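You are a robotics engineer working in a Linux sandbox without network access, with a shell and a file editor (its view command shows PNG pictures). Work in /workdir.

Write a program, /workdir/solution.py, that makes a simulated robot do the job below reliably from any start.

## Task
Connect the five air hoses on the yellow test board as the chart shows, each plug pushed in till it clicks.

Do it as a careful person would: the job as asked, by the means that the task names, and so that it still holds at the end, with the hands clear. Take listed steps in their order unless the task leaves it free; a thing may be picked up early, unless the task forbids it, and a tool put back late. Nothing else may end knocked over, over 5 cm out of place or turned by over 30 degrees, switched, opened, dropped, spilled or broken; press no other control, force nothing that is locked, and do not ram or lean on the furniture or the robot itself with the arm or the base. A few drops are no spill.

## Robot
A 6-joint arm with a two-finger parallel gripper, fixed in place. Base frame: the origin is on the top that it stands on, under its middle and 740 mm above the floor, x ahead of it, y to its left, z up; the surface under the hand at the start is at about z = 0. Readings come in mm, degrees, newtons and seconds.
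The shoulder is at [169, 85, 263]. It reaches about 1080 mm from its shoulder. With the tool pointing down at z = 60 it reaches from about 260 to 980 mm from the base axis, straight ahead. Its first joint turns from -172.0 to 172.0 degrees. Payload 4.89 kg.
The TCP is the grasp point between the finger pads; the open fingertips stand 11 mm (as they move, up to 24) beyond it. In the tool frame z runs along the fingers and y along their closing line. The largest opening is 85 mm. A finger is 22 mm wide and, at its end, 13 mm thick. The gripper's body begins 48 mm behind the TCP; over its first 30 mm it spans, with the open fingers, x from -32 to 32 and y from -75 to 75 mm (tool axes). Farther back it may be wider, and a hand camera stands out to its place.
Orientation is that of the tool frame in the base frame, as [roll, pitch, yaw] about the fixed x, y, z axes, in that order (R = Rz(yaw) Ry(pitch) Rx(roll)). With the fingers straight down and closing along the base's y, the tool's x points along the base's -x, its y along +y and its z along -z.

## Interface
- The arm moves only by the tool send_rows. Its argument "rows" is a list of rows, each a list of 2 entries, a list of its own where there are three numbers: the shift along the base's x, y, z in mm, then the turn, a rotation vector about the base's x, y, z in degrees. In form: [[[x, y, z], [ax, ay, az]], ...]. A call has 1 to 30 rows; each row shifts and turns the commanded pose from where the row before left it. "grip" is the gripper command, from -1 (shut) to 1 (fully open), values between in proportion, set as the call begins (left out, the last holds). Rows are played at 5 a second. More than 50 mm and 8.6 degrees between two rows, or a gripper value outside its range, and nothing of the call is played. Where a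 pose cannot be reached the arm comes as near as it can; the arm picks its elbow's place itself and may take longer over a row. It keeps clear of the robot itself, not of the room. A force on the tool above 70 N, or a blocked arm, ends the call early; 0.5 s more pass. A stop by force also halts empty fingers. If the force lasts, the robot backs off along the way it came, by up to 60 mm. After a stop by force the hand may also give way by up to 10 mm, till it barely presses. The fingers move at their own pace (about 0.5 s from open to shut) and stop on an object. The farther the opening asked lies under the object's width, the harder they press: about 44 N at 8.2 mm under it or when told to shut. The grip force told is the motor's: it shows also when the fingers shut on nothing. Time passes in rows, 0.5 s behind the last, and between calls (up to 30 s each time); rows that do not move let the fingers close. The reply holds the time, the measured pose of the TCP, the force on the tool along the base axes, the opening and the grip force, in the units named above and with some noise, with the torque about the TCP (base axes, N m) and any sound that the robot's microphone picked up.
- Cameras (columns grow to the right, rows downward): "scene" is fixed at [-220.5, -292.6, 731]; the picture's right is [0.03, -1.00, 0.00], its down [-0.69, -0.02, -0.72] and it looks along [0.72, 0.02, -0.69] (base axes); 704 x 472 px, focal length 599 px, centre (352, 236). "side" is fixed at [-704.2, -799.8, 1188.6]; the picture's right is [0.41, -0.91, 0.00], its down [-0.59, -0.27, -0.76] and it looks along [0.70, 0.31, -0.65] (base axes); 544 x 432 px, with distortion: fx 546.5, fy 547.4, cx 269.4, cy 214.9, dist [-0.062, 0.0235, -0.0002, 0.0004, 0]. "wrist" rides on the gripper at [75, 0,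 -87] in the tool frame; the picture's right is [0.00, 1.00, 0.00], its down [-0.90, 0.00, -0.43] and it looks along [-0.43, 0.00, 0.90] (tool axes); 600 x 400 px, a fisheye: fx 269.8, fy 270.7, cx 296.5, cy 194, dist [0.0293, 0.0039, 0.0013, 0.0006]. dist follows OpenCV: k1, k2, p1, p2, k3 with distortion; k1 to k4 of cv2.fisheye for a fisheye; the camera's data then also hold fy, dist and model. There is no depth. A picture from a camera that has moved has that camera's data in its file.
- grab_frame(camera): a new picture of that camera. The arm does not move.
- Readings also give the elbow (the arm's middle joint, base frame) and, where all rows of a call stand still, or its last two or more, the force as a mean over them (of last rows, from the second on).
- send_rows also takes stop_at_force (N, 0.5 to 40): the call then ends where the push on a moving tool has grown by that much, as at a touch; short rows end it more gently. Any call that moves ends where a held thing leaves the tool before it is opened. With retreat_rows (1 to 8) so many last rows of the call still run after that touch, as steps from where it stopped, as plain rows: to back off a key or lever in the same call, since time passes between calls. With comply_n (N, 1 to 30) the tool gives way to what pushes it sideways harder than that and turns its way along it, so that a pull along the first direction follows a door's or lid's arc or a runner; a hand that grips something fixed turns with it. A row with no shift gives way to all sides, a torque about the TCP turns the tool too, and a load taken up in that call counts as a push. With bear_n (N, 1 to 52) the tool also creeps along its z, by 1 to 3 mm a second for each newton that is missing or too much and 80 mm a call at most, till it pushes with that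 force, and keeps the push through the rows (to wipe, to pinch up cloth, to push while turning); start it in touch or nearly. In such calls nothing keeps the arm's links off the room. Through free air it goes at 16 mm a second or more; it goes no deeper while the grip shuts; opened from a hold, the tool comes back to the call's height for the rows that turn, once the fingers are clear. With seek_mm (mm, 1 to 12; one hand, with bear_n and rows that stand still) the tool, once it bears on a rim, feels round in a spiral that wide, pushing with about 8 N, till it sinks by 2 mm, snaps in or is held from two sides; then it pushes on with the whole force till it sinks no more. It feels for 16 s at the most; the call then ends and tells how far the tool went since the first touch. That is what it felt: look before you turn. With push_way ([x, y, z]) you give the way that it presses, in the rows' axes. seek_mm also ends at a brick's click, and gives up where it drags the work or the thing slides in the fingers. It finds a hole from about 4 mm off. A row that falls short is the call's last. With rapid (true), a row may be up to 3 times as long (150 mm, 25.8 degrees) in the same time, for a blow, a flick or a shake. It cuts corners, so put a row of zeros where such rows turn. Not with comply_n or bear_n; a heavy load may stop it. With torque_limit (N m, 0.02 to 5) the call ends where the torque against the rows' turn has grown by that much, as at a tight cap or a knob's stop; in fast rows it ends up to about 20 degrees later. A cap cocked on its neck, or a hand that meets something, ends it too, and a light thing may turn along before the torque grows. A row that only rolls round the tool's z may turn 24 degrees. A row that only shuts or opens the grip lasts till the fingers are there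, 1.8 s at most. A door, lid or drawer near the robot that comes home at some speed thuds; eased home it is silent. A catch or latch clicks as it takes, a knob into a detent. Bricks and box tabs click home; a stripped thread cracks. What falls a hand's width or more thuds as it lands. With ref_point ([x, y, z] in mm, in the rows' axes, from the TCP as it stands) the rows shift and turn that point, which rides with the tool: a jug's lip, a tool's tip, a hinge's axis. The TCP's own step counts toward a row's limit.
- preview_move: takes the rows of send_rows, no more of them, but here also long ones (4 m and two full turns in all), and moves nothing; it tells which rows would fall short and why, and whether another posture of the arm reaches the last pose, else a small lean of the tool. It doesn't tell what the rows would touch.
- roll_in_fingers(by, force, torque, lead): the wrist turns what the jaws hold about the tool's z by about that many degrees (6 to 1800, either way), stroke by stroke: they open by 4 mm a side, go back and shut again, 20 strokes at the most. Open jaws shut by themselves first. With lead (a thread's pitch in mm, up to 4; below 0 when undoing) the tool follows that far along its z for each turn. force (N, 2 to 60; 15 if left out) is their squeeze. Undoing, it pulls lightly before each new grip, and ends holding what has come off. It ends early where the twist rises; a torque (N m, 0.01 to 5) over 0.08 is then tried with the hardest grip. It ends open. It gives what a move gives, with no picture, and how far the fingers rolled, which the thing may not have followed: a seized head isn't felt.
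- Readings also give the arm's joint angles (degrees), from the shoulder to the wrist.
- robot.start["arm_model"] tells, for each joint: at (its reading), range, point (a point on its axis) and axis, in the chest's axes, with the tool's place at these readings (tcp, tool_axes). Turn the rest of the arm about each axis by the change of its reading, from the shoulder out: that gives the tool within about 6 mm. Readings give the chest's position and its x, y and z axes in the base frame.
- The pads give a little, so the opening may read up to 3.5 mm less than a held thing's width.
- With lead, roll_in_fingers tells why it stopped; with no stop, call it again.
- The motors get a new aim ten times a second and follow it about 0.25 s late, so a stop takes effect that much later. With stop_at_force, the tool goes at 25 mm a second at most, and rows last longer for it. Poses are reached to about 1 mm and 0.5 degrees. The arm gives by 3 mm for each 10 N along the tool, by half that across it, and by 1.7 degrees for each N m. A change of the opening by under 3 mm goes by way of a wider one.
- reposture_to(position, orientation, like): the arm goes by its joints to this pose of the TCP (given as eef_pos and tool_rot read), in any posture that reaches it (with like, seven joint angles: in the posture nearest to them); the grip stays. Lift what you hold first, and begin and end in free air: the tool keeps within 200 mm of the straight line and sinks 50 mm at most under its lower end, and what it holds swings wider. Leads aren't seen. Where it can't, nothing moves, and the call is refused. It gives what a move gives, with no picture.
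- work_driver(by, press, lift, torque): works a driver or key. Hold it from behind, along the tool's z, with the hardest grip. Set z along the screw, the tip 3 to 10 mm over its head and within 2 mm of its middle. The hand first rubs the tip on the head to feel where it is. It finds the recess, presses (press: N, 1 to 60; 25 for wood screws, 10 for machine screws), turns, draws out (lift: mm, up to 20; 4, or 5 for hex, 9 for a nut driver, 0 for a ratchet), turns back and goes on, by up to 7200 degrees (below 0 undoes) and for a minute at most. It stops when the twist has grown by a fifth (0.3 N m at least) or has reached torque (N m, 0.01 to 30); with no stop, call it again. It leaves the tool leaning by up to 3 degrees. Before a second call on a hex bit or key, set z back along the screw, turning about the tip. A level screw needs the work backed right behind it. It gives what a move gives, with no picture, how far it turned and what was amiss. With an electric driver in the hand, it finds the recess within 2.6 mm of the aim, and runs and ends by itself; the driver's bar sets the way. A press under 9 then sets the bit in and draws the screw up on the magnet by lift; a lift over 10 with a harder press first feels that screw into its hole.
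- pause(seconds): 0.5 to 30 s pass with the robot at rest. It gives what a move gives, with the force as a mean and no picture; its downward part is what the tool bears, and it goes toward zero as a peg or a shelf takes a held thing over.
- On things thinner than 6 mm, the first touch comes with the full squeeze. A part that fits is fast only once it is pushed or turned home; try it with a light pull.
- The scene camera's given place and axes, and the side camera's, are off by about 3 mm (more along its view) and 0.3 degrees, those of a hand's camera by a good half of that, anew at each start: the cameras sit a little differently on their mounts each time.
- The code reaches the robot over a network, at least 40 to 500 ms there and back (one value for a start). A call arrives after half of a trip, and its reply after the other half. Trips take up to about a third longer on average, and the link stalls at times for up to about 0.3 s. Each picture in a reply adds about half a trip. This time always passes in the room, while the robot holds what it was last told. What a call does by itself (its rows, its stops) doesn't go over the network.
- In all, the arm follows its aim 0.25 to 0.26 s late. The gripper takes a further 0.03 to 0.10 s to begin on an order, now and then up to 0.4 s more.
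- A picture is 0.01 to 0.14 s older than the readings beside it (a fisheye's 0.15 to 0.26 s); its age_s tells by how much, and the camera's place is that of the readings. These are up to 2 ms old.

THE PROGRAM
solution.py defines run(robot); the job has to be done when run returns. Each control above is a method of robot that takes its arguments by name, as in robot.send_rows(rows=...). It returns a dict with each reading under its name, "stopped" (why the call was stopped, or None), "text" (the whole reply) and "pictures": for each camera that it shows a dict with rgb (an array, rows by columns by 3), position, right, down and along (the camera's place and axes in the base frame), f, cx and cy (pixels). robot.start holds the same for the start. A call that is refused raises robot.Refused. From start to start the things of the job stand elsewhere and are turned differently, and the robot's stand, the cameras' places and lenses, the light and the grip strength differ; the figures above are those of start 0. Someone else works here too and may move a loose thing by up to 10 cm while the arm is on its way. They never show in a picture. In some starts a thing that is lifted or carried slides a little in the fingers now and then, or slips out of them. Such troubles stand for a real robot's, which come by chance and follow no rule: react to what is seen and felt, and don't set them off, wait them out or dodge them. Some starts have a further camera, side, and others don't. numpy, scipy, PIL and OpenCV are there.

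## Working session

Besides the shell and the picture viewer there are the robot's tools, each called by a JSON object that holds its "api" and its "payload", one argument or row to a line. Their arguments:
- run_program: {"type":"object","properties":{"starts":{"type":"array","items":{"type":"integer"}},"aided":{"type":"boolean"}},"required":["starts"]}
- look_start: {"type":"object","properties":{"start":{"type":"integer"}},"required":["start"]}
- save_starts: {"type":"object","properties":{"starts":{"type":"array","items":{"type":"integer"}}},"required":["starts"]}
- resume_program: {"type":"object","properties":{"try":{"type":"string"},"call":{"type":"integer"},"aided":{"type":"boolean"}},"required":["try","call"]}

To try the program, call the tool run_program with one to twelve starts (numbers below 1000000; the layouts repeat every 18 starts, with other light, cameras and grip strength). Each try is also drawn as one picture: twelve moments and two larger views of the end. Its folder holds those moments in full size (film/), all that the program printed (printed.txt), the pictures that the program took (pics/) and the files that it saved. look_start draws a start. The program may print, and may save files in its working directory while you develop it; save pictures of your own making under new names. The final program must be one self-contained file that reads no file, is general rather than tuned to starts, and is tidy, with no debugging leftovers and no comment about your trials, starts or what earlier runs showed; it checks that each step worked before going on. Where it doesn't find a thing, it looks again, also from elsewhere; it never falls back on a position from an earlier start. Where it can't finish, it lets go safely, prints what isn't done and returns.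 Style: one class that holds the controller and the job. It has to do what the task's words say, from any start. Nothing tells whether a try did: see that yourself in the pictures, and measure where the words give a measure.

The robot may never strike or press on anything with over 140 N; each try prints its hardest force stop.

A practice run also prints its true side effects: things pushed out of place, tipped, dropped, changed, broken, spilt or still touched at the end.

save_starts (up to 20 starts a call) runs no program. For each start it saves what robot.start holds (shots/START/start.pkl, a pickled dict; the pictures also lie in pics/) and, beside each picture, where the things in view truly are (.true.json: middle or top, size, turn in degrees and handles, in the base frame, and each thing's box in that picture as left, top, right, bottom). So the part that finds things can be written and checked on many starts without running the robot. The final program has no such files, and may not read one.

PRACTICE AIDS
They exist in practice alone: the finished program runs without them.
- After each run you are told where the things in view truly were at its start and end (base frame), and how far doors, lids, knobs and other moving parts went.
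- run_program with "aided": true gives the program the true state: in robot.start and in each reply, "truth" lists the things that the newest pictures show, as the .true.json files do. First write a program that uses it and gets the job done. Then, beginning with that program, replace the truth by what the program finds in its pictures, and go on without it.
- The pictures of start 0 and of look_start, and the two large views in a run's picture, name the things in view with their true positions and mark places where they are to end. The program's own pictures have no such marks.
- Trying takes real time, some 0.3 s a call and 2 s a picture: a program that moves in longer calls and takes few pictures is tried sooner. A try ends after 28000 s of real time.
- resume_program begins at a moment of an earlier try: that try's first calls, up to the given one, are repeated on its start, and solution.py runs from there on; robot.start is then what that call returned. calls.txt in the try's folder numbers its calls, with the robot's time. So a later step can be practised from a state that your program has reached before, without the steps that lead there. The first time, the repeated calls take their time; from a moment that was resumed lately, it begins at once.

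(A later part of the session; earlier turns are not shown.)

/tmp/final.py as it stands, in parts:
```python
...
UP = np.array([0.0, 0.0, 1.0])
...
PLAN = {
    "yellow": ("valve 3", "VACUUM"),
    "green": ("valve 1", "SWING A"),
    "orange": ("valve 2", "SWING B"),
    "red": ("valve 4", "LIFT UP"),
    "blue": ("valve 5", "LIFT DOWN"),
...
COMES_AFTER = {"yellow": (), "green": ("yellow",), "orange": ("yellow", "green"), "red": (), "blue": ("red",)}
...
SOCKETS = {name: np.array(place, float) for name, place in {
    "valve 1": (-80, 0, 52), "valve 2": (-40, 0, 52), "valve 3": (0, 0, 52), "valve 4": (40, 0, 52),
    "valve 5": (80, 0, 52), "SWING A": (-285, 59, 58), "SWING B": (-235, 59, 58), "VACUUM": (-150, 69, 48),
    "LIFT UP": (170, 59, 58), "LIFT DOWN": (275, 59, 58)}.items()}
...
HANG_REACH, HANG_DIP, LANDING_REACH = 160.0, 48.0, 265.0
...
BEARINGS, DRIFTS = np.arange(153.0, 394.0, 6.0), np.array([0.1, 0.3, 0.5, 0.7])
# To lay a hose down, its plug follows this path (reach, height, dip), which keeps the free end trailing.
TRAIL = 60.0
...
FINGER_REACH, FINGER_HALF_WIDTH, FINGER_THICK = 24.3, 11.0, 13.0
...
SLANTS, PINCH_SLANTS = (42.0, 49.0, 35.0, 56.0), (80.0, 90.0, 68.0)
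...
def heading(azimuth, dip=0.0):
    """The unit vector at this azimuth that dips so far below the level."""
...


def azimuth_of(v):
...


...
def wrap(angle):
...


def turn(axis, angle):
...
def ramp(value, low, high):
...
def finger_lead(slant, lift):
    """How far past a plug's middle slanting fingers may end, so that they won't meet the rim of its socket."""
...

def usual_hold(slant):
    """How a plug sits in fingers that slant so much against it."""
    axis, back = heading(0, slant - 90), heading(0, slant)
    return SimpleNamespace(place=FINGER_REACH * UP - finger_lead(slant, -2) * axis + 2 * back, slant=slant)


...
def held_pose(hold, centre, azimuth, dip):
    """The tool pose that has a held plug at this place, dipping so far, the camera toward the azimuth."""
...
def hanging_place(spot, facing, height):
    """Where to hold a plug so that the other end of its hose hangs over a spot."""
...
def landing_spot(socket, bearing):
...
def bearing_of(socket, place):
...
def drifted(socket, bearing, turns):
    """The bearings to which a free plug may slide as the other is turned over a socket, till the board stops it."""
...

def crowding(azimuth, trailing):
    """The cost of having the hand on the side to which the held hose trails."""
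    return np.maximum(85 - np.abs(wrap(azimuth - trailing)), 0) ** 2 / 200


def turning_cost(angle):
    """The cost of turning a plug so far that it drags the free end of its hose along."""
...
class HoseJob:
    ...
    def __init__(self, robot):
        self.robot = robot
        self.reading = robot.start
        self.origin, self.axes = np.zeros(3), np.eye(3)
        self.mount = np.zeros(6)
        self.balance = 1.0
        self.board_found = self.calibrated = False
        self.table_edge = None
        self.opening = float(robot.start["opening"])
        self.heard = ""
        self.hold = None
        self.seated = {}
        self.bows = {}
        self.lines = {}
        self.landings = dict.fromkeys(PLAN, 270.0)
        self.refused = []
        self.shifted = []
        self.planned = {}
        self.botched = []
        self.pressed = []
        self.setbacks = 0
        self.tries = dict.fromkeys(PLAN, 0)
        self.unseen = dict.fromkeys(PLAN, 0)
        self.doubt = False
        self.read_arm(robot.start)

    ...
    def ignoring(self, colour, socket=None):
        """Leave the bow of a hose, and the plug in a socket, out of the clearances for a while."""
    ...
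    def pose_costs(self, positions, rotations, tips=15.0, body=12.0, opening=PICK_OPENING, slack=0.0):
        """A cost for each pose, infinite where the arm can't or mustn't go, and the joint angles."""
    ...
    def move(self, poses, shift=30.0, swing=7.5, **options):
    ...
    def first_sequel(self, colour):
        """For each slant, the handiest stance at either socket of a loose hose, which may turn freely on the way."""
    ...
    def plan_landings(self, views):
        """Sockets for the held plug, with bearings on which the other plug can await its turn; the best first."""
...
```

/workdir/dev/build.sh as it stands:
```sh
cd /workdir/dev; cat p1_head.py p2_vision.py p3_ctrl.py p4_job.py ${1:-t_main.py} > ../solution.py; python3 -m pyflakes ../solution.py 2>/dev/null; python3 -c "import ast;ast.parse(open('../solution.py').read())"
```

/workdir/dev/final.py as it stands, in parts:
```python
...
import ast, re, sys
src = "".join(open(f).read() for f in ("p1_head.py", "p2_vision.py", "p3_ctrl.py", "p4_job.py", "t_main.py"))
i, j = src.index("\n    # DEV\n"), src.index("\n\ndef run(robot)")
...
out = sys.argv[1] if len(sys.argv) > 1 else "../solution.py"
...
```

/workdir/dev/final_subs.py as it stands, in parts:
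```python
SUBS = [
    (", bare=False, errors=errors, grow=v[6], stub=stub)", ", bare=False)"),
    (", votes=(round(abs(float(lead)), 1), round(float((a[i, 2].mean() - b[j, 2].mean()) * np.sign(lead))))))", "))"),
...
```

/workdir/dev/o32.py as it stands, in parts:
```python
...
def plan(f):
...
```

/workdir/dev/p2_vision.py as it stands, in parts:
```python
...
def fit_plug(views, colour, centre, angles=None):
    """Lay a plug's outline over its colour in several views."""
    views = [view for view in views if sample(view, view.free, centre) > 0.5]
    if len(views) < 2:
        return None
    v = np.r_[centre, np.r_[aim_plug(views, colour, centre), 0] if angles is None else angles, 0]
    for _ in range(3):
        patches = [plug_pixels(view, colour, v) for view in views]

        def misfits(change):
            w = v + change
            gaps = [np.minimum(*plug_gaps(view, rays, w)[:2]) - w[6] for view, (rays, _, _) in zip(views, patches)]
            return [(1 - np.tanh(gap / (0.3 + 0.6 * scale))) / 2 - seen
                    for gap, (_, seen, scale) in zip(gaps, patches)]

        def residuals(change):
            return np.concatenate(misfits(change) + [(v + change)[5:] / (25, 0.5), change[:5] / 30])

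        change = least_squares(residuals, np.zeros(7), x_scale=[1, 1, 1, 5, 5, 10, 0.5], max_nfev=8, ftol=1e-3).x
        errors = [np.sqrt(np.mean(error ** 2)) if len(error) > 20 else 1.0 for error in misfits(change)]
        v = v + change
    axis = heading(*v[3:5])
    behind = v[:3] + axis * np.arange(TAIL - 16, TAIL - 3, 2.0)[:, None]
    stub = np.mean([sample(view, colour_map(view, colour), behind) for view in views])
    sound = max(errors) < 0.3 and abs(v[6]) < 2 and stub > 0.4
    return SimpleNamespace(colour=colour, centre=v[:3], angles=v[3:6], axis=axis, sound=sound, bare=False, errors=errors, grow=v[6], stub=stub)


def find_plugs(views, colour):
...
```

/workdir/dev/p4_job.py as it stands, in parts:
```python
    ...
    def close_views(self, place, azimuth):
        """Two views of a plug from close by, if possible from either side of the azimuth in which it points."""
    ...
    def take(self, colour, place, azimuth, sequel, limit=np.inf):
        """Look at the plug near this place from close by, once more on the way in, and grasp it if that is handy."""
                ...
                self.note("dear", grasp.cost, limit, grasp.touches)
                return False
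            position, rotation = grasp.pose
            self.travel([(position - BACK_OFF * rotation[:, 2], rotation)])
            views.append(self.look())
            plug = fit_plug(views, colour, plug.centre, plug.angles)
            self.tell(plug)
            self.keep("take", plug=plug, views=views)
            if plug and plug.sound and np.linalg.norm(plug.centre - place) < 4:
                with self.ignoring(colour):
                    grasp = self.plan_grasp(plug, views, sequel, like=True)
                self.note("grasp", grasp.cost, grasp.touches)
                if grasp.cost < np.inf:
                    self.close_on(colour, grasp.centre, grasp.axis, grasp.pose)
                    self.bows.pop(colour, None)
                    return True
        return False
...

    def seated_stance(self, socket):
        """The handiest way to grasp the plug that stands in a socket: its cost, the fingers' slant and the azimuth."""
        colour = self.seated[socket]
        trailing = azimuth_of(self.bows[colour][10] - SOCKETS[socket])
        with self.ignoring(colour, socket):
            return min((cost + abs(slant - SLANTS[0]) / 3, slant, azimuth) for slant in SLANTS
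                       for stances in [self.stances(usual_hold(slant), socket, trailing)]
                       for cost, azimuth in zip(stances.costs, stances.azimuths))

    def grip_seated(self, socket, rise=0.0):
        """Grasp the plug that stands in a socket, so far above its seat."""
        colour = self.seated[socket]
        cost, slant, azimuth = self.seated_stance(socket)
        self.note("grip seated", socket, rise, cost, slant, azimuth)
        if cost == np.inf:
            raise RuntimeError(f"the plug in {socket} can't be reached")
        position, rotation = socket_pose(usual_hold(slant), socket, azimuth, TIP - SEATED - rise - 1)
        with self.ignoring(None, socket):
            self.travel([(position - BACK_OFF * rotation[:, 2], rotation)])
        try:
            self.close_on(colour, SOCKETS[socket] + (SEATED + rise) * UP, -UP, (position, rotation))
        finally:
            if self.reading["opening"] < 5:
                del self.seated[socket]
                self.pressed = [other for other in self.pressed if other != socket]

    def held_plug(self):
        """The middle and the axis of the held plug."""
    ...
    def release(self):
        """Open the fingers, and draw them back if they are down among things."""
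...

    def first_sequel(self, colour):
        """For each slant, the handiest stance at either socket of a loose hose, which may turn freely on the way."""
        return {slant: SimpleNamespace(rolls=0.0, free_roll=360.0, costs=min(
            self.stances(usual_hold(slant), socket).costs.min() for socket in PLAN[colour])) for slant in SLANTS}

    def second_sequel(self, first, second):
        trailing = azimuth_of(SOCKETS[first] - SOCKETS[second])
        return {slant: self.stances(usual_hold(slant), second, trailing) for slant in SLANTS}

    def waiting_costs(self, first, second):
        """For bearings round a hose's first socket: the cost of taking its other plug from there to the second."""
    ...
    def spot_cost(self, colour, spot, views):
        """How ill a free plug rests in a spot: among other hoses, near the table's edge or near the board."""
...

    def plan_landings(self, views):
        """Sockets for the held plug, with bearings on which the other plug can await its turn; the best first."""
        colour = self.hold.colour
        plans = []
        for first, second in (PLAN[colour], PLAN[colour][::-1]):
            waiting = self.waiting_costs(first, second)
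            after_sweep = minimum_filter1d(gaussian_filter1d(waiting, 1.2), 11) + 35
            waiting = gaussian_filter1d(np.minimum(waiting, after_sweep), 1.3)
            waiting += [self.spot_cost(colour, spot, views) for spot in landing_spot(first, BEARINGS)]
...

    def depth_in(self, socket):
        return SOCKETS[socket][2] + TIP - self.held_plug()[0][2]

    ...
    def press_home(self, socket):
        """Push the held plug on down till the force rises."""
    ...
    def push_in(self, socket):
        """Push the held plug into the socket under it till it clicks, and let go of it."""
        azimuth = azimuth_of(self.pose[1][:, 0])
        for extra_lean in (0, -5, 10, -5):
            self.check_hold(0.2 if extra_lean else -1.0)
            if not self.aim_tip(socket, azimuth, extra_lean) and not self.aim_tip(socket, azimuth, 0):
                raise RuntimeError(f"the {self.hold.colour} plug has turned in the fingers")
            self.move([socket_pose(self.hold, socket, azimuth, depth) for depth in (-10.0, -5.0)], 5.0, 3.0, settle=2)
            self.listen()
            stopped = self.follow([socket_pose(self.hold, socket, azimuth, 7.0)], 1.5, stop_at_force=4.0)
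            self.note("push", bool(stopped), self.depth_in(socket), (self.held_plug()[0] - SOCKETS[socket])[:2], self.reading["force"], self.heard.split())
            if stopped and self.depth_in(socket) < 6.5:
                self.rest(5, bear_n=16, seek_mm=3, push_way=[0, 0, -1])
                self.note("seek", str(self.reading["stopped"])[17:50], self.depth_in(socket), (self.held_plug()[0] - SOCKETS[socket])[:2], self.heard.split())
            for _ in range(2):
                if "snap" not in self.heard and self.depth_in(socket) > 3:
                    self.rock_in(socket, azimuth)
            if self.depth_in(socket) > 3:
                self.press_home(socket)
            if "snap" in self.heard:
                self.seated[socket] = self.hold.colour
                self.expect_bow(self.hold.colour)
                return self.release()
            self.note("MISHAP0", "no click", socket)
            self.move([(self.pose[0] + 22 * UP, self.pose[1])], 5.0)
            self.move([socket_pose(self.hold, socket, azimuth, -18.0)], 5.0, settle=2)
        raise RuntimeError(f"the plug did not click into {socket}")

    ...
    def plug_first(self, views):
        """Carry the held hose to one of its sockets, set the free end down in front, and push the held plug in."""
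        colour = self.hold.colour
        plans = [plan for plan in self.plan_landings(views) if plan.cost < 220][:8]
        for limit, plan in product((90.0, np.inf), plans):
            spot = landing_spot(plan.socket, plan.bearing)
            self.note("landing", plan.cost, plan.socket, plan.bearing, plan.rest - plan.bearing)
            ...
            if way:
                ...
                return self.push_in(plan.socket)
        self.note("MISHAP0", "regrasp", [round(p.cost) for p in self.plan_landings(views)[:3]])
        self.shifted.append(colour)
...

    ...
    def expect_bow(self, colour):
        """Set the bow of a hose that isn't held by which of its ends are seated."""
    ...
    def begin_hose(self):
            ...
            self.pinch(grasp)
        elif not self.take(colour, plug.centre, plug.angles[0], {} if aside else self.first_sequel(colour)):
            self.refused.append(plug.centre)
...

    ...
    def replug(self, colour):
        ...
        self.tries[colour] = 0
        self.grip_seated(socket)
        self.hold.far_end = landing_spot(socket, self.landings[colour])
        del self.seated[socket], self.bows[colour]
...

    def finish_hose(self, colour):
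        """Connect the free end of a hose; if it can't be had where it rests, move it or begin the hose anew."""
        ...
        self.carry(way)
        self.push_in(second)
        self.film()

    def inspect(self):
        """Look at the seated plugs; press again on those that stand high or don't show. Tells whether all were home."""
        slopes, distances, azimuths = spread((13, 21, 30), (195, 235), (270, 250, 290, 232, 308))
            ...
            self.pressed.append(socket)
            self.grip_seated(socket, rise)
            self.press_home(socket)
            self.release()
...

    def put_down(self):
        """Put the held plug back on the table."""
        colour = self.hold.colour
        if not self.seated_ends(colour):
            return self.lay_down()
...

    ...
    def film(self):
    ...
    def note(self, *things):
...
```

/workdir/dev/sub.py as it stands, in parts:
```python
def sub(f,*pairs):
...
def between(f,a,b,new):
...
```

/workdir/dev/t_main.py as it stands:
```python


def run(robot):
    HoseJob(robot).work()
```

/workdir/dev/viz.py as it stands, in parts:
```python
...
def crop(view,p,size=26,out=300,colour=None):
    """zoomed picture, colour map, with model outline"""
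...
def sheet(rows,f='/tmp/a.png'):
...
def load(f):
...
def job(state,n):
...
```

```bash
cd /workdir/runs; awk -F'[][]' '$2>=680 && $2<=1130' 029_start101/log.txt | cut -c1-170
```

```text
[692]  plug [193.7, -243.3, 6.9] [-1.0, -1.0, -5.0] [0.14, 0.14, 0.08] 0.5 1.0 true off [0.5, 0.5, -0.3, 3.9, -1.1]
[692] grasp 6.98 {}
[700] hold 14.2 33.0 [-4.74, 0.0, 21.85] 49.1
[700] landing 63.85 SWING B 315.0 17.16
[700] steer 76.24 [0, 15, 15, 30, 45, 60, 75, 90, 105, 120, 135, 150, 150, 150, 165, 195, 210, 225, 240, 250] 58.65
[729]  plug [-235.5, 59.3, 99.1] [-110.0, 90.0, 0.0] [14.4] 0.13 0.89 true off [0.8, 0.2, 0.1, 0.0, -0.0]
[738] feel 1 True 0.78
[738] lean 1.27 1.0 50.37
[743] push True 4.23 [0.57, -0.25] [0.3, -0.4, -2.3] []
[752] seek  it sank and bears again, or is h 11.67 [0.03, -0.76] ['snap']
[754] press True 11.67 [0.3, 1.1, 1.2] ['snap']
[763] MISHAP0 free end not at once 2
[774] landed [-2.99, 13.53, 18.07] 334.52 256.25
[785]  plug [-4.0, -51.0, 18.0] [320.0, 52.0, -31.0] [0.21, 0.2] 0.77 1.0 true off [-0.7, -0.4, 1.8, 0.6, 2.8]
[785] dear inf 32.44 {'yellow': 1}
[785] MISHAP RuntimeError("the orange hose can't be swept to a better spot")
[798] landed [-8.08, 4.84, 18.0] 334.72 255.63
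[806]  plug [-4.0, -51.0, 18.1] [320.0, 52.0, -33.0] [0.21, 0.22] 0.77 1.0 true off [-0.7, -0.4, 1.7, 0.7, 2.9]
[806] dear inf 68.44 {'yellow': 2}
[806] MISHAP RuntimeError("the orange hose can't be swept to a better spot")
[817] landed [-8.24, 3.48, 18.0] 334.64 256.06
[825]  plug [-3.9, -50.8, 18.1] [320.0, 53.0, -33.0] [0.2, 0.2] 0.71 1.0 true off [-0.6, -0.6, 1.8, 0.7, 3.4]
[825] dear inf inf {}
[825] MISHAP RuntimeError("the orange hose can't be swept to a better spot")
[838] landed [-8.53, 4.06, 18.0] 334.64 255.55
[838] MISHAP0 replug orange
[838] grip seated SWING B 0.0 14.0 56.0 260.0
[849] hold 13.9 32.8 [1.62, 0.0, 22.95] 55.9
[852] landing 63.18 valve 2 325.0 19.56
[852] steer 53.91 [240, 225, 210, 195, 180, 180, 180, 180, 180, 180, 180, 165, 160, 160, 175, 190, 220, 235, 250, 255] 50.81
[876]  plug [-40.4, -0.2, 93.4] [-106.0, 90.0, 0.0] [13.9] -0.86 0.87 true off [-0.8, 0.2, 0.6, -0.8, -3.1]
[886] feel 1 True 0.37
[886] lean 0.61 1.0 56.51
[890] push True 1.32 [0.54, -0.47] [0.4, -0.9, -0.7] []
[896] seek  it sank and bears again, or is h 11.54 [0.78, -1.0] ['snap']
[898] press True 11.51 [1.6, 0.0, 0.6] ['snap']
[906] landed [15.88, 16.86, 18.0] 348.81 276.58
[921]  plug [229.3, -54.3, 15.1] [342.0, 43.0, -16.0] [0.21, 0.15] 0.17 1.0 true off [-1.4, 0.8, 0.5, 1.8, 3.0]
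[921] dear 77.53 41.25 {}
[921] MISHAP0 sweep orange 348.81 321.0 0.55 1.0 34.0 260.0 -20.0
[945] landed [88.84, 183.92, 18.0] 363.33 295.28
[964]  plug [252.5, 14.1, 22.1] [14.0, 37.0, -5.0] [0.23, 0.23] 0.21 1.0 true off [-0.8, -0.3, -0.4, -2.9, 5.3]
[964] dear inf 53.25 {}
[964] MISHAP RuntimeError("the orange hose can't be swept to a better spot")
[974] landed [28.51, -0.92, 18.0] 362.83 293.42
[985]  plug [252.3, 14.3, 21.4] [13.0, 38.0, -4.0] [0.24, 0.22] 0.08 1.0 true off [-1.1, -0.4, 0.2, -2.1, 5.9]
[985] dear inf inf {}
[985] MISHAP RuntimeError("the orange hose can't be swept to a better spot")
[995] MISHAP0 free end not at once 2
[1010] landed [28.67, 2.05, 18.0] 362.95 293.73
[1010] MISHAP0 replug orange
[1010] grip seated valve 2 0.0 5.43 42.0 270.0
[1023] hold 14.5 32.8 [0.47, -0.0, 22.31] 42.3
[1026] landing 44.59 SWING B 285.0 29.14
[1026] steer 87.97 [255, 240, 225, 210, 195, 180, 165, 150, 135, 120, 105, 105, 105, 105, 120, 135, 150, 165, 180, 180] 63.3
[1051]  plug [-235.6, 58.3, 100.2] [180.0, 90.0, 0.0] [14.0] -2.26 0.84 true off [-1.0, 0.2, -0.2, 3.0, -3.0]
[1060] feel 1 True 0.52
[1060] lean 0.86 1.0 43.16
[1064] push True -0.32 [-0.33, 0.63] [0.1, 0.9, -0.4] []
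[1068] seek  it sank and bears again, or is h 10.38 [-0.03, 0.41] ['snap']
[1070] press True 10.38 [-0.5, 0.0, 1.1] ['snap']
[1080] landed [-5.48, -35.67, 18.0] 308.41 288.23
[1093]  plug [-57.8, -165.5, 13.3] [298.0, 34.0, 21.0] [0.13, 0.14, 0.12] 0.71 1.0 true off [-0.6, 0.6, 0.6, 1.4, 2.6]
[1093] grasp 5.43 {}
[1101] hold 18.5 32.8 [-1.02, -0.0, 20.94] 41.95
[1101] steer 12.56 [302, 306, 300, 294, 288, 282, 275, 269, 270] 7.46
[1108]  plug [-40.5, -1.8, 92.9] [-90.0, 90.0, 0.0] [18.5] -1.15 0.8 true off [-0.3, 0.1, 1.1, 3.0, 3.0]
[1118] feel 1 True 1.79
[1118] lean 2.93 1.0 44.88
[1123] push True -0.29 [0.14, -0.33] [0.7, -1.4, 0.7] []
[1126] seek  it sank and bears again, or is h 11.06 [0.62, -2.05] ['snap']
[1128] press True 11.06 [0.2, 0.6, 0.5] ['snap']
```

```bash
cd /workdir/dev; sh build.sh; cat o48.py; ls ../runs/029_start103/ | grep take | tr '\n' ' '; python3 - <<'E'
from viz import *
rows=[]
for k in ('k0590_take','k0784_take','k0793_take'):
    T,s=load(f'../runs/029_start103/{k}.pkl')
    cr=[crop(v,T.plug,size=40,out=260) for v in T.views]
    rows.append([c[0] for c in cr]+[c[1] for c in cr])
sheet(rows)
E
python3 final.py
```

```text
from viz import *
rows=[]
for f in sys.argv[1:]:
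    T,s=load(glob.glob('../runs/'+f+'*')[0])
    c=getattr(T,'colour','blue')
    P=[((np.array(t['centre'])-s['origin'])@s['axes']) for t in s['truth'] if t['name']==c+' hose plug']
    print(f,P,[len(body_rays(v,c)) for v in T.views],s['landings'][c])
    ims=[bgr(v).copy() for v in T.views]
    for v,im in zip(T.views,ims):
        for p in P: cv2.circle(im,tuple(int(x) for x in project(v,p)),14,(255,0,255),1)
    rows+=ims
rows=rows+[0*rows[0]]*(-len(rows)%3)
sheet([rows[i:i+3] for i in range(0,len(rows),3)])
k0074_take.pkl k0143_take.pkl k0216_take.pkl k0285_take.pkl k0366_take.pkl k0437_take.pkl k0516_take.pkl k0590_take.pkl k0784_take.pkl k0793_take.pkl k0871_take.pkl k0961_take.pkl attributes never read: set()
undefined: set()
unknown self.x: set()
1800 lines
```

View /tmp/a.png

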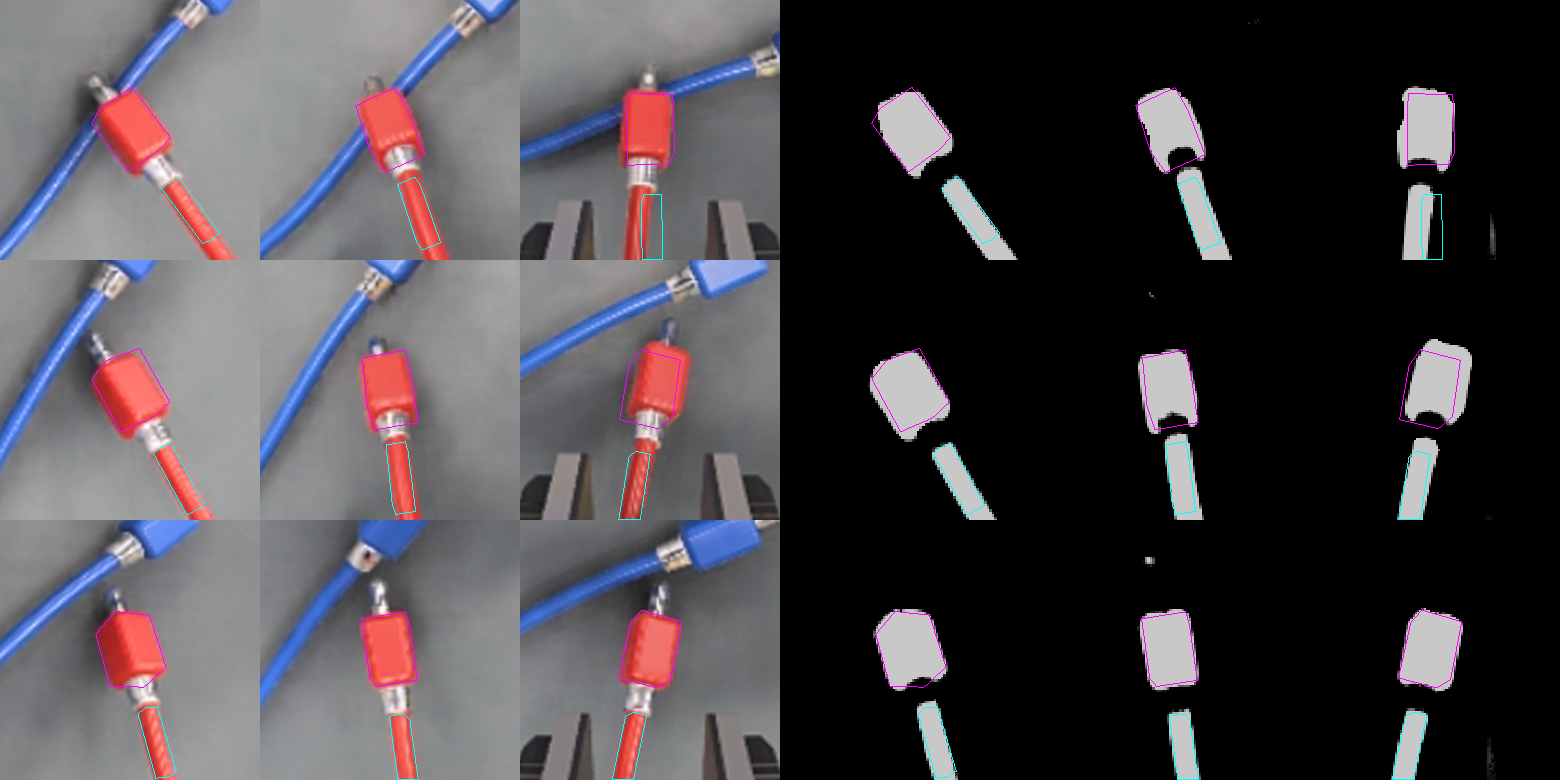

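```bash
cd /workdir/dev; cat > o62.py <<'E'
import glob,re,ast,sys,numpy as np
R=[]
for f in sorted(glob.glob('/workdir/runs/0%s_*/log.txt'%sys.argv[1])):
    L=open(f).read().splitlines()
    for i,l in enumerate(L[:-1]):
        if '  plug [' in l and ' grasp ' in L[i+1] and 'None' not in l:
            a=[ast.literal_eval(x) for x in re.findall(r'\[[-0-9., e]+\]',l)]
            err,off=a[3],np.array(a[4])
            nxt=[]
            for m in L[i+2:]:
                if ' grasp ' in m or 'grasps' in m or 'landed' in m: break
                nxt.append(m)
            t=' '.join(nxt)
            R.append((max(err),np.hypot(*off[:3][[0,2]]),abs(off[4]) if len(off)>4 else 0,a[2][1]>20,'rock' in t,'no click' in t,'MISHAP R' in t,f[-20:-8],l[:6]))
e=np.array([r[:7] for r in R],float)
for second in (0,1):
  for lo,hi in ((0,.14),(.14,.16),(.16,.18),(.18,.2),(.2,.22),(.22,.24),(.24,.27),(.27,.31)):
    m=(e[:,0]>=lo)&(e[:,0]<hi)&(e[:,3]==second)
    if m.any(): print(second,lo,hi,m.sum(),'off mean %.1f p90 %.1f max %.1f'%(e[m,1].mean(),np.percentile(e[m,1],90),e[m,1].max()),'ang %.1f'%e[m,2].mean(),'rock',e[m,4].sum(),'noclick',e[m,5].sum(),'mishap',e[m,6].sum())
for r in R:
    if r[1]>3.5: print(r)
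E
python3 o62.py "2[6-9]"
```

```text
0 0 0.14 108 off mean 1.0 p90 1.5 max 2.6 ang 1.3 rock 5.0 noclick 0.0 mishap 2.0
0 0.14 0.16 63 off mean 0.9 p90 1.5 max 1.8 ang 1.5 rock 1.0 noclick 1.0 mishap 1.0
0 0.16 0.18 19 off mean 1.0 p90 1.6 max 2.5 ang 1.5 rock 2.0 noclick 0.0 mishap 0.0
0 0.18 0.2 2 off mean 1.3 p90 1.7 max 1.8 ang 2.5 rock 0.0 noclick 0.0 mishap 1.0
0 0.2 0.22 1 off mean 0.8 p90 0.8 max 0.8 ang 3.0 rock 0.0 noclick 0.0 mishap 0.0
0 0.27 0.31 1 off mean 2.1 p90 2.1 max 2.1 ang 1.6 rock 0.0 noclick 0.0 mishap 0.0
1 0 0.14 21 off mean 1.1 p90 1.8 max 2.4 ang 2.3 rock 1.0 noclick 0.0 mishap 0.0
1 0.14 0.16 55 off mean 1.2 p90 1.7 max 2.0 ang 2.1 rock 5.0 noclick 1.0 mishap 0.0
1 0.16 0.18 41 off mean 1.2 p90 1.7 max 2.3 ang 2.3 rock 3.0 noclick 0.0 mishap 2.0
1 0.18 0.2 20 off mean 1.4 p90 2.1 max 2.2 ang 2.6 rock 3.0 noclick 0.0 mishap 1.0
1 0.2 0.22 17 off mean 1.9 p90 2.7 max 6.0 ang 3.3 rock 7.0 noclick 1.0 mishap 1.0
1 0.22 0.24 14 off mean 1.7 p90 2.1 max 2.7 ang 2.1 rock 3.0 noclick 0.0 mishap 0.0
1 0.24 0.27 9 off mean 1.6 p90 2.2 max 2.4 ang 2.7 rock 0.0 noclick 0.0 mishap 1.0
1 0.27 0.31 6 off mean 3.3 p90 7.2 max 8.0 ang 5.4 rock 4.0 noclick 2.0 mishap 1.0
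(0.21, np.float64(6.041522986797286), np.float64(4.9), True, True, False, False, '/028_start88', '[335] ')
(0.3, np.float64(8.005623023850173), np.float64(13.4), True, True, True, True, '029_start103', '[590] ')
(0.29, np.float64(6.30317380372777), np.float64(8.2), True, True, True, False, '029_start106', '[153] ')
```

```bash
cd /workdir/dev; sh build.sh; cat > o63.py <<'E'
import pickle,gzip,glob,re,sys,ast,time
from viz import *
for d in sys.argv[1:]:
    d='/workdir/runs/'+d
    n=int(d.split('start')[1]); seen=set()
    surveys=sorted(glob.glob(d+'/k*_survey.pkl'))
    for k in sorted(glob.glob(d+'/k*_hold.pkl')):
        t,s=pickle.load(gzip.open(k)); c=t['hold'].colour
        if c in seen: continue
        seen.add(c)
        sv,_=load([x for x in surveys if x<k][-1])
        j=job(s,n); j.note=lambda *a:None; j.bows.pop(c,None); sl=j.hold.slant; out=[]; t0=time.time()
        fs=j.first_sequel(c)
        for slant in sorted(SLANTS):
            j.hold=SimpleNamespace(**vars(usual_hold(slant)),colour=c)
            p=j.plan_landings(sv.views)[0]
            out.append('%d(%.0f): %s %.0f az%.0f =%.0f'%(slant,fs[slant].costs,p.socket,p.bearing,p.azimuth,p.cost))
        print('L%2d'%(n%18),c[:3],'sl %.0f'%sl,' | '.join(out),'%.1fs'%(time.time()-t0),flush=True)
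E
export OMP_NUM_THREADS=1 OPENBLAS_NUM_THREADS=1; (python3 o63.py 029_start101 029_start90 029_start92 029_start106 > /tmp/f1 & python3 o63.py 029_start94 029_start99 029_start103 028_start87 > /tmp/f2; wait); cat /tmp/f1 /tmp/f2; python3 final.py
```

```text
L11 red sl 56 35(0): valve 4 315 az140 =20 | 42(0): valve 4 315 az150 =25 | 49(0): valve 4 315 az155 =32 | 56(0): valve 4 205 az290 =53 19.3s
L11 blu sl 42 35(3): valve 5 205 az300 =60 | 42(2): valve 5 205 az295 =61 | 49(2): valve 5 205 az290 =63 | 56(2): valve 5 205 az285 =65 19.2s
L11 yel sl 42 35(0): valve 3 315 az145 =5 | 42(0): valve 3 315 az150 =6 | 49(0): valve 3 315 az160 =12 | 56(0): valve 3 315 az190 =26 21.6s
L11 gre sl 42 35(0): valve 1 315 az215 =22 | 42(0): valve 1 315 az220 =21 | 49(0): valve 1 315 az215 =21 | 56(0): valve 1 315 az215 =20 23.7s
L11 ora sl 49 35(7): SWING B 285 az180 =54 | 42(5): SWING B 285 az180 =46 | 49(4): SWING B 285 az180 =42 | 56(3): valve 2 325 az250 =63 25.5s
L 0 yel sl 42 35(0): valve 3 215 az395 =8 | 42(0): valve 3 215 az390 =10 | 49(0): valve 3 215 az390 =13 | 56(1): valve 3 225 az360 =31 19.2s
L 0 red sl 49 35(0): valve 4 215 az390 =5 | 42(0): valve 4 215 az390 =7 | 49(0): valve 4 215 az370 =16 | 56(0): valve 4 215 az355 =26 19.5s
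L 0 blu sl 42 35(0): LIFT DOWN 275 az360 =33 | 42(0): valve 5 325 az265 =78 | 49(0): valve 5 325 az255 =70 | 56(0): valve 5 215 az360 =64 21.4s
L 0 gre sl 49 35(0): valve 1 325 az230 =51 | 42(0): valve 1 325 az230 =52 | 49(0): valve 1 325 az225 =51 | 56(1): valve 1 325 az225 =51 23.8s
L 0 ora sl 49 35(7): valve 2 335 az270 =93 | 42(5): valve 2 325 az265 =89 | 49(4): valve 2 325 az255 =84 | 56(3): valve 2 325 az250 =82 24.0s
L 2 red sl 42 35(0): valve 4 215 az395 =7 | 42(0): valve 4 225 az390 =9 | 49(0): valve 4 305 az165 =14 | 56(0): valve 4 305 az215 =23 18.0s
L 2 yel sl 49 35(0): valve 3 315 az145 =10 | 42(0): valve 3 305 az155 =13 | 49(0): valve 3 305 az160 =19 | 56(0): valve 3 315 az225 =30 19.5s
L 2 gre sl 42 35(0): valve 1 315 az235 =50 | 42(0): valve 1 325 az245 =51 | 49(0): valve 1 325 az245 =50 | 56(1): valve 1 325 az240 =53 21.6s
L 2 ora sl 49 35(7): valve 2 335 az270 =75 | 42(5): valve 2 335 az265 =72 | 49(4): valve 2 325 az255 =67 | 56(3): valve 2 325 az250 =64 22.7s
L 2 blu sl 49 35(0): valve 5 325 az270 =68 | 42(0): valve 5 325 az265 =63 | 49(0): valve 5 325 az255 =55 | 56(0): valve 5 325 az250 =52 23.9s
L16 red sl 49 35(0): valve 4 305 az140 =24 | 42(0): valve 4 305 az150 =27 | 49(0): valve 4 305 az155 =33 | 56(0): valve 4 205 az290 =55 19.1s
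L16 yel sl 49 35(0): valve 3 325 az140 =13 | 42(0): valve 3 325 az150 =15 | 49(0): valve 3 305 az160 =20 | 56(0): valve 3 305 az195 =30 20.4s
L16 gre sl 56 35(0): valve 1 325 az225 =24 | 42(0): valve 1 325 az220 =24 | 49(0): valve 1 325 az215 =24 | 56(0): valve 1 325 az215 =23 21.6s
L16 ora sl 49 35(7): SWING B 265 az180 =54 | 42(5): SWING B 265 az180 =47 | 49(4): SWING B 265 az180 =43 | 56(3): valve 2 325 az250 =62 22.7s
L16 blu sl 42 35(3): valve 5 205 az300 =66 | 42(2): valve 5 205 az295 =68 | 49(2): valve 5 205 az290 =70 | 56(2): valve 5 205 az285 =71 22.7s
L 4 red sl 49 35(0): valve 4 225 az400 =9 | 42(0): valve 4 325 az150 =10 | 49(0): valve 4 315 az155 =12 | 56(0): valve 4 315 az210 =28 19.1s
L 4 blu sl 42 35(1): valve 5 205 az305 =47 | 42(1): valve 5 205 az305 =47 | 49(1): valve 5 205 az300 =48 | 56(1): valve 5 205 az295 =50 19.5s
L 4 yel sl 56 35(0): valve 3 325 az150 =7 | 42(0): valve 3 325 az150 =7 | 49(0): valve 3 325 az155 =12 | 56(0): valve 3 305 az190 =18 22.1s
L 4 gre sl 42 35(0): valve 1 325 az225 =23 | 42(0): valve 1 325 az220 =23 | 49(0): valve 1 325 az215 =22 | 56(0): valve 1 325 az215 =22 23.6s
L 4 ora sl 49 35(7): SWING B 285 az180 =55 | 42(5): SWING B 285 az180 =48 | 49(4): SWING B 285 az180 =44 | 56(3): valve 2 325 az250 =51 25.0s
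L 9 red sl 56 35(0): valve 4 215 az395 =4 | 42(0): valve 4 215 az390 =7 | 49(0): valve 4 215 az370 =17 | 56(0): valve 4 315 az210 =27 19.3s
L 9 yel sl 42 35(0): valve 3 305 az195 =33 | 42(0): valve 3 305 az215 =34 | 49(0): valve 3 315 az215 =35 | 56(1): valve 3 305 az215 =36 21.1s
L 9 gre sl 49 35(0): valve 1 325 az230 =48 | 42(0): valve 1 315 az230 =49 | 49(0): valve 1 315 az225 =48 | 56(1): valve 1 315 az225 =48 21.5s
L 9 ora sl 49 35(7): valve 2 335 az270 =94 | 42(5): valve 2 325 az265 =90 | 49(4): valve 2 325 az255 =84 | 56(3): valve 2 325 az250 =82 23.6s
L 9 blu sl 56 35(0): LIFT DOWN 275 az360 =31 | 42(0): valve 5 325 az265 =78 | 49(0): valve 5 235 az365 =69 | 56(0): valve 5 235 az360 =63 23.0s
L13 yel sl 42 35(0): valve 3 325 az145 =10 | 42(0): valve 3 325 az155 =14 | 49(0): valve 3 215 az390 =19 | 56(0): valve 3 325 az230 =29 18.1s
L13 gre sl 42 35(0): valve 1 315 az235 =51 | 42(0): valve 1 325 az245 =51 | 49(0): valve 1 325 az245 =51 | 56(1): valve 1 325 az240 =53 18.7s
L13 ora sl 49 35(7): valve 2 335 az270 =76 | 42(5): valve 2 335 az265 =73 | 49(4): valve 2 325 az255 =69 | 56(3): valve 2 325 az250 =67 20.6s
L13 red sl 49 35(0): valve 4 215 az395 =5 | 42(0): valve 4 215 az390 =8 | 49(0): valve 4 235 az370 =24 | 56(0): valve 4 325 az250 =35 22.9s
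L13 blu sl 42 35(0): valve 5 325 az270 =68 | 42(0): valve 5 325 az265 =63 | 49(0): valve 5 325 az255 =55 | 56(0): valve 5 325 az250 =52 23.6s
L15 red sl 42 35(0): valve 4 215 az400 =6 | 42(0): valve 4 215 az395 =10 | 49(0): valve 4 305 az165 =16 | 56(0): valve 4 315 az215 =24 19.2s
L15 yel sl 42 35(0): valve 3 315 az150 =13 | 42(0): valve 3 315 az155 =15 | 49(0): valve 3 315 az160 =21 | 56(0): valve 3 315 az225 =30 20.3s
L15 gre sl 42 35(0): valve 1 325 az240 =48 | 42(0): valve 1 325 az245 =49 | 49(0): valve 1 325 az245 =49 | 56(1): valve 1 325 az240 =51 21.1s
L15 ora sl 49 35(7): valve 2 335 az270 =74 | 42(5): valve 2 335 az265 =71 | 49(4): valve 2 325 az255 =67 | 56(3): valve 2 325 az250 =64 22.3s
L15 blu sl 42 35(0): valve 5 325 az270 =68 | 42(0): valve 5 325 az265 =63 | 49(0): valve 5 325 az255 =55 | 56(0): valve 5 325 az250 =52 24.8s
attributes never read: set()
undefined: set()
unknown self.x: set()
1800 lines
```

```bash
cd /workdir/dev; python3 - <<'E'
from sub import *
sub('p1_head.py',
('''# To lay a hose down,''','''# A connected hose with more twist than this may buckle, and lie over the sockets next to its own.
MOST_TWIST = 250.0
# To lay a hose down,'''),
('''def usual_hold(slant):
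    """How a plug sits in fingers that slant so much against it."""
    axis, back = heading(0, slant - 90), heading(0, slant)
    return SimpleNamespace(place=FINGER_REACH * UP - finger_lead(slant, -2) * axis + 2 * back, slant=slant)
''','''def usual_hold(slant, lift=-2.0):
    """How a plug sits in fingers that slant so much against it, and end so far above its axis."""
    axis, back = heading(0, slant - 90), heading(0, slant)
    return SimpleNamespace(place=FINGER_REACH * UP - finger_lead(slant, lift) * axis - lift * back, slant=slant)
'''),
('''def crowding(azimuth, trailing):''','''def twist_of(first, second, bearing, azimuth):
    """The twist in a hose whose free plug is taken up on a bearing and pushed into the second socket from an azimuth."""
    return bearing + wrap(azimuth - 270) + 270 - 2 * bearing_of(first, SOCKETS[second])


def crowding(azimuth, trailing):'''))
sub('p2_vision.py',
("""    sound = max(errors) < 0.3 and abs(v[6]) < 2 and stub > 0.4
    return SimpleNamespace(colour=colour, centre=v[:3], angles=v[3:6], axis=axis, sound=sound, bare=False, errors=errors, grow=v[6], stub=stub)
""","""    sound = max(errors) < 0.3 and abs(v[6]) < 2 and stub > 0.4
    return SimpleNamespace(colour=colour, centre=v[:3], angles=v[3:6], axis=axis, misfit=max(errors), sound=sound,
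                           bare=False, errors=errors, grow=v[6], stub=stub)
"""))
sub('p3_ctrl.py',
("""        self.seated = {}
""","""        self.seated = {}
        self.flats = {}
"""))
sub('p4_job.py',
("""        for _ in range(3):
            views = self.close_views(place, azimuth)
""","""        for tolerance in (0.25, 0.28, 0.3):
            views = self.close_views(place, azimuth)
"""),
("if plug and plug.sound and np.linalg.norm(plug.centre - place) < 4:","if plug and plug.sound and plug.misfit < tolerance and np.linalg.norm(plug.centre - place) < 4:"),
("""                self.seated[socket] = self.hold.colour
""","""                self.seated[socket], self.flats[socket] = self.hold.colour, azimuth
"""),
("self.grip_seated(socket)\n","self.grip_seated(socket, self.seated_stance(socket))\n"),
("self.grip_seated(socket, rise)\n","self.grip_seated(socket, self.seated_stance(socket), rise)\n"),
("self.first_sequel(colour))","self.first_sequel(colour, views))"),
("plans = [plan for plan in self.plan_landings(views) if plan.cost < 220][:8]","plans = self.plan_landings(self.hold, self.landing_choices(colour, views))"),
("for limit, plan in product((90.0, np.inf), plans):","for limit, plan in product((90.0, np.inf), [plan for plan in plans if plan.cost < 220][:8]):"),
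("for p in self.plan_landings(views)[:3]]","for p in plans[:3]]"),
("""        self.push_in(second)
        self.film()
""","""        self.push_in(second)
        if any(colour in earlier for earlier in COMES_AFTER.values()):
            self.untwist(colour, twist_of(first, second, bearing, self.flats[second]))
        self.film()
"""),
('''        """Put the held plug back on the table."""
        colour = self.hold.colour
''','''        """Put the held plug back on the table, held as usual, as it may have turned in the fingers."""
        colour = self.hold.colour
        vars(self.hold).update(vars(usual_hold(np.clip(self.hold.slant, SLANTS[0], SLANTS[1]), 2.0)))
'''),
('''    def finish_hose(self, colour):''','''    def swivels(self, socket, twist):
        """Ways to swivel the plug in a socket against a twist: cost, twist left, socket and the hand's azimuths."""
        stances = self.seated_stances(socket, SLANTS[0])
        azimuths, costs = (values[::-1 if twist > 0 else 1] for values in (stances.azimuths, stances.costs))
        for i, j in combinations(range(len(azimuths)), 2):
            skew = (azimuths[i] - self.flats[socket] + 45) % 90 - 45
            left = twist + skew + azimuths[j] - azimuths[i]
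            cost = costs[i] + costs[i:j + 1].max() + (skew / 12) ** 2 + abs(left) / 50
            yield cost + max(abs(left) - MOST_TWIST + 50, 0) / 2, left, socket, azimuths[i:j + 1]

    def untwist(self, colour, twist):
        """Swivel the plugs of a connected hose in their sockets, where there is room, till little twist is left."""
        for _ in range(2):
            cost, left, socket, azimuths = min((way for socket in PLAN[colour] for way in self.swivels(socket, twist)),
                                               key=lambda way: way[0])
            self.note("untwist", colour, twist, "->", left, socket, azimuths[0], azimuths[-1], "cost", cost)
            if abs(twist) < MOST_TWIST or cost > (abs(twist) - MOST_TWIST + 50) / 2:
                return
            self.grip_seated(socket, (cost, SLANTS[0], azimuths[0]))
            position, rotation = self.pose
            turns = [turn(UP, azimuth - azimuths[0]) for azimuth in azimuths[1:]]
            self.move([(SOCKETS[socket] + by @ (position - SOCKETS[socket]), by @ rotation) for by in turns])
            self.note("swivelled", self.reading["force"], self.reading["torque"], self.reading["opening"], self.heard.split())
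            self.press_home(socket)
            self.release()
            twist, self.flats[socket] = left, azimuths[-1]

    def finish_hose(self, colour):'''))
between('p4_job.py','    def seated_stance(self, socket):','        self.note("grip seated"','''    def seated_stances(self, socket, slant):
        """The sides from which slanting fingers may grasp the plug that stands in a socket."""
        colour = self.seated[socket]
        trailing = azimuth_of(self.bows[colour][10] - SOCKETS[socket])
        with self.ignoring(colour, socket):
            return self.stances(usual_hold(slant), socket, trailing)

    def seated_stance(self, socket):
        """The handiest way to grasp the plug that stands in a socket: its cost, the fingers' slant and the azimuth."""
        return min((cost + abs(slant - SLANTS[0]) / 3, slant, azimuth) for slant in SLANTS
                   for stances in [self.seated_stances(socket, slant)]
                   for cost, azimuth in zip(stances.costs, stances.azimuths))

    def grip_seated(self, socket, stance, rise=0.0):
        """Grasp the plug that stands in a socket, so far above its seat."""
        colour = self.seated[socket]
        cost, slant, azimuth = stance
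''')
between('p4_job.py','    def first_sequel(self, colour):','    def second_sequel','''    def first_sequel(self, colour, views):
        """For each slant, the cost of the best way to connect a loose hose, which may turn freely as it hangs."""
        choices = self.landing_choices(colour, views)
        return {slant: SimpleNamespace(rolls=0.0, free_roll=360.0, costs=min(
            self.plan_landings(usual_hold(slant, 2.0), choices)[0].cost, 220) / 2) for slant in SLANTS}

''')
between('p4_job.py','    def plan_landings(self, views):','    def depth_in','''    def landing_choices(self, colour, views):
        """First sockets for a hose, bearings on which to set its free plug down, and the cost of where that ends up."""
        choices = []
        for first, second in (PLAN[colour], PLAN[colour][::-1]):
            waiting = self.waiting_costs(first, second)
            after_sweep = minimum_filter1d(gaussian_filter1d(waiting, 1.2), 11) + 35
            waiting = gaussian_filter1d(np.minimum(waiting, after_sweep), 1.3)
            waiting += [self.spot_cost(colour, spot, views) for spot in landing_spot(first, BEARINGS)]
            waiting += 8 * ramp(np.abs(twist_of(first, second, BEARINGS, 270)), MOST_TWIST - 30, MOST_TWIST + 30)
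            for bearing in np.arange(195.0, 346.0, 10.0):
                spot = landing_spot(first, bearing)
                if self.table_edge + 50 < spot[1] < -95:
                    cost = self.spot_cost(colour, spot, views)
                    cost += 40 * sum(socket == first and abs(old - bearing) < 25 for socket, old in self.botched)
                    choices.append((first, bearing, cost, waiting))
        return choices

    def plan_landings(self, hold, choices):
        """For each of these choices, how best to face and push in a plug that is held so; the best plan first."""
        plans, swings = [], np.arange(-60.0, 61.0, 15.0)
        for socket, bearing, cost, waiting in choices:
            stances, facings = self.stances(hold, socket, bearing), bearing + 180 + swings
            places = hanging_place(landing_spot(socket, bearing), facings, 280.0)
            hangs, joints = self.pose_costs(*held_pose(hold, places, facings, HANG_DIP))
            turns = wrap(stances.azimuths - bearing - 180)
            costs = cost + (hangs + (swings / 15) ** 2)[:, None] + stances.costs + turning_cost(turns)
            costs += np.maximum(np.abs(stances.rolls - joints[:, 5:]) - stances.free_roll, 0)
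            rests = drifted(socket, bearing, turns)
            costs += np.interp(rests, BEARINGS, waiting).mean(1)
            swing, stance = np.unravel_index(costs.argmin(), costs.shape)
            plans.append(SimpleNamespace(cost=costs.min(), socket=socket, bearing=bearing, facing=facings[swing],
                                         rest=rests[stance].mean(), azimuth=stances.azimuths[stance]))
        return sorted(plans, key=lambda plan: plan.cost)

''')
E
sh build.sh; cat > o64.py <<'E'
import pickle,gzip,glob,re,sys,ast,time
from viz import *
for d in sys.argv[1:]:
    d='/workdir/runs/'+d
    n=int(d.split('start')[1]); flats={}; take=None
    for k in sorted(glob.glob(d+'/k*_hold.pkl')+glob.glob(d+'/k*_take.pkl')):
        t,s=pickle.load(gzip.open(k))
        if k.endswith('take.pkl'): take=t['plug']; continue
        c=t['hold'].colour; ends=[x for x in PLAN[c] if x in s['seated']]
        j=job(s,n); j.hold=t['hold']; sock=min(PLAN[c],key=lambda x:np.linalg.norm(SOCKETS[x]-j.held_plug()[0]))
        flats[sock]=azimuth_of(t['pose'][1][:,0])
        if len(ends)==1 and c in ('yellow','green','red'):
            first=ends[0]; tw=twist_of(first,sock,bearing_of(first,take.centre),flats[sock])
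            j.seated[sock]=c; j.expect_bow(c); j.flats=dict(flats); out=[]
            for _ in range(2):
                if abs(tw)<MOST_TWIST: break
                cost,left,so,az=min((w for x in PLAN[c] for w in j.swivels(x,tw)),key=lambda w:w[0])
                ok=cost<(abs(tw)-MOST_TWIST+50)/2
                out.append('%.0f->%.0f %s %.0f..%.0f cost %.0f (pure %.0f) %s'%(tw,left,so,az[0],az[-1],cost,cost-max(abs(left)-200,0)/2,ok))
                if not ok: break
                tw=left; j.flats[so]=az[-1]
            print('L%2d'%(n%18),c[:3],'%.0f'%tw,''.join(x[0] for x in j.bows),' | '.join(out),flush=True)
E
export OMP_NUM_THREADS=1 OPENBLAS_NUM_THREADS=1; (python3 o64.py 029_start101 029_start90 029_start92 029_start106 028_start82 028_start86 > /tmp/f1 & python3 o64.py 029_start94 029_start99 029_start103 028_start87 028_start83 028_start88 > /tmp/f2; wait); cat /tmp/f1 /tmp/f2; python3 - <<'E'
import re
s=open('/workdir/dev/final_subs.py').read()
s=s.replace('(", bare=False, errors=errors, grow=v[6], stub=stub)", ", bare=False)")','("bare=False, errors=errors, grow=v[6], stub=stub)", "bare=False)")')
open('/workdir/dev/final_subs.py','w').write(s)
E
python3 final.py /tmp/final.py
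```

```text
L11 red -198 r -313->-198 valve 4 205..305 cost 9 (pure 9) True
L11 yel 204 rby 265->204 VACUUM 255..200 cost 14 (pure 11) True
L11 gre 196 rbyg 290->196 valve 1 285..220 cost 21 (pure 21) True
L 0 yel 161 y 
L 0 red -159 yr -280->-254 LIFT UP 285..310 cost 34 (pure 7) True | -254->-159 LIFT UP 260..315 cost 23 (pure 23) True
L 0 gre 239 yrbg 335->239 valve 1 280..225 cost 46 (pure 26) True
L 2 red -169 r -264->-169 valve 4 215..305 cost 6 (pure 6) True
L 2 yel 244 ry 274->244 valve 3 245..220 cost 32 (pure 10) True
L 2 yel 245 ry 275->245 valve 3 245..220 cost 32 (pure 10) True
L 2 gre 191 ryg 301->191 valve 1 295..230 cost 43 (pure 43) True
L16 red -191 r 
L16 red -191 r 
L16 yel 200 ry 260->200 VACUUM 255..200 cost 11 (pure 11) True
L16 gre 206 ryg 296->206 valve 1 285..220 cost 22 (pure 19) True
L10 red -199 r -308->-199 valve 4 205..300 cost 9 (pure 9) True
L10 yel 205 rby 270->205 VACUUM 255..195 cost 16 (pure 14) True
L10 gre 215 rbyg 296->215 valve 1 285..220 cost 24 (pure 17) True
L14 red -146 r 
L14 yel 243 ry 273->243 valve 3 245..220 cost 32 (pure 10) True
L14 gre 315 rybg 315->205 valve 1 300..230 cost 59 (pure 56) False
L 4 red -160 r 
L 4 yel 204 rby 258->204 VACUUM 255..205 cost 11 (pure 9) True
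L 4 gre 205 rbyg 295->205 valve 1 285..220 cost 22 (pure 19) True
L 9 red -111 r 
L 9 yel 198 ry 293->198 valve 3 275..215 cost 24 (pure 24) True
L 9 gre 246 ryg 341->246 valve 1 280..225 cost 49 (pure 26) True
L13 yel 179 y 
L13 gre 197 yg 307->197 valve 1 295..230 cost 44 (pure 44) True
L13 red -210 ygor -255->-210 LIFT UP 285..330 cost 13 (pure 8) True
L13 red -210 ygor -255->-210 LIFT UP 285..330 cost 13 (pure 8) True
L13 red -210 ygor -256->-210 LIFT UP 285..330 cost 13 (pure 8) True
L13 red -210 ygor -256->-210 LIFT UP 285..330 cost 13 (pure 8) True
L13 red -216 ygor -261->-216 LIFT UP 285..330 cost 16 (pure 8) True
L15 red -162 r 
L15 yel 161 ry 276->251 valve 3 245..220 cost 35 (pure 10) True | 251->161 valve 3 275..220 cost 23 (pure 23) True
L15 gre 205 ryg 315->205 valve 1 295..230 cost 47 (pure 44) True
L11 red -184 r -294->-184 valve 4 205..300 cost 9 (pure 9) True
L11 yel 203 rby 267->203 VACUUM 255..195 cost 15 (pure 14) True
L11 gre 196 rbyg 290->196 valve 1 285..220 cost 21 (pure 21) True
L16 red -190 r 
L16 yel 199 ry 259->199 VACUUM 255..200 cost 11 (pure 11) True
L16 gre 201 ryg 291->201 valve 1 285..220 cost 19 (pure 19) True
long 172 121 """The twist in a hose whose free plug is taken up on a bearing and pu
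attributes never read: set()
undefined: set()
unknown self.x: set()
1845 lines
```

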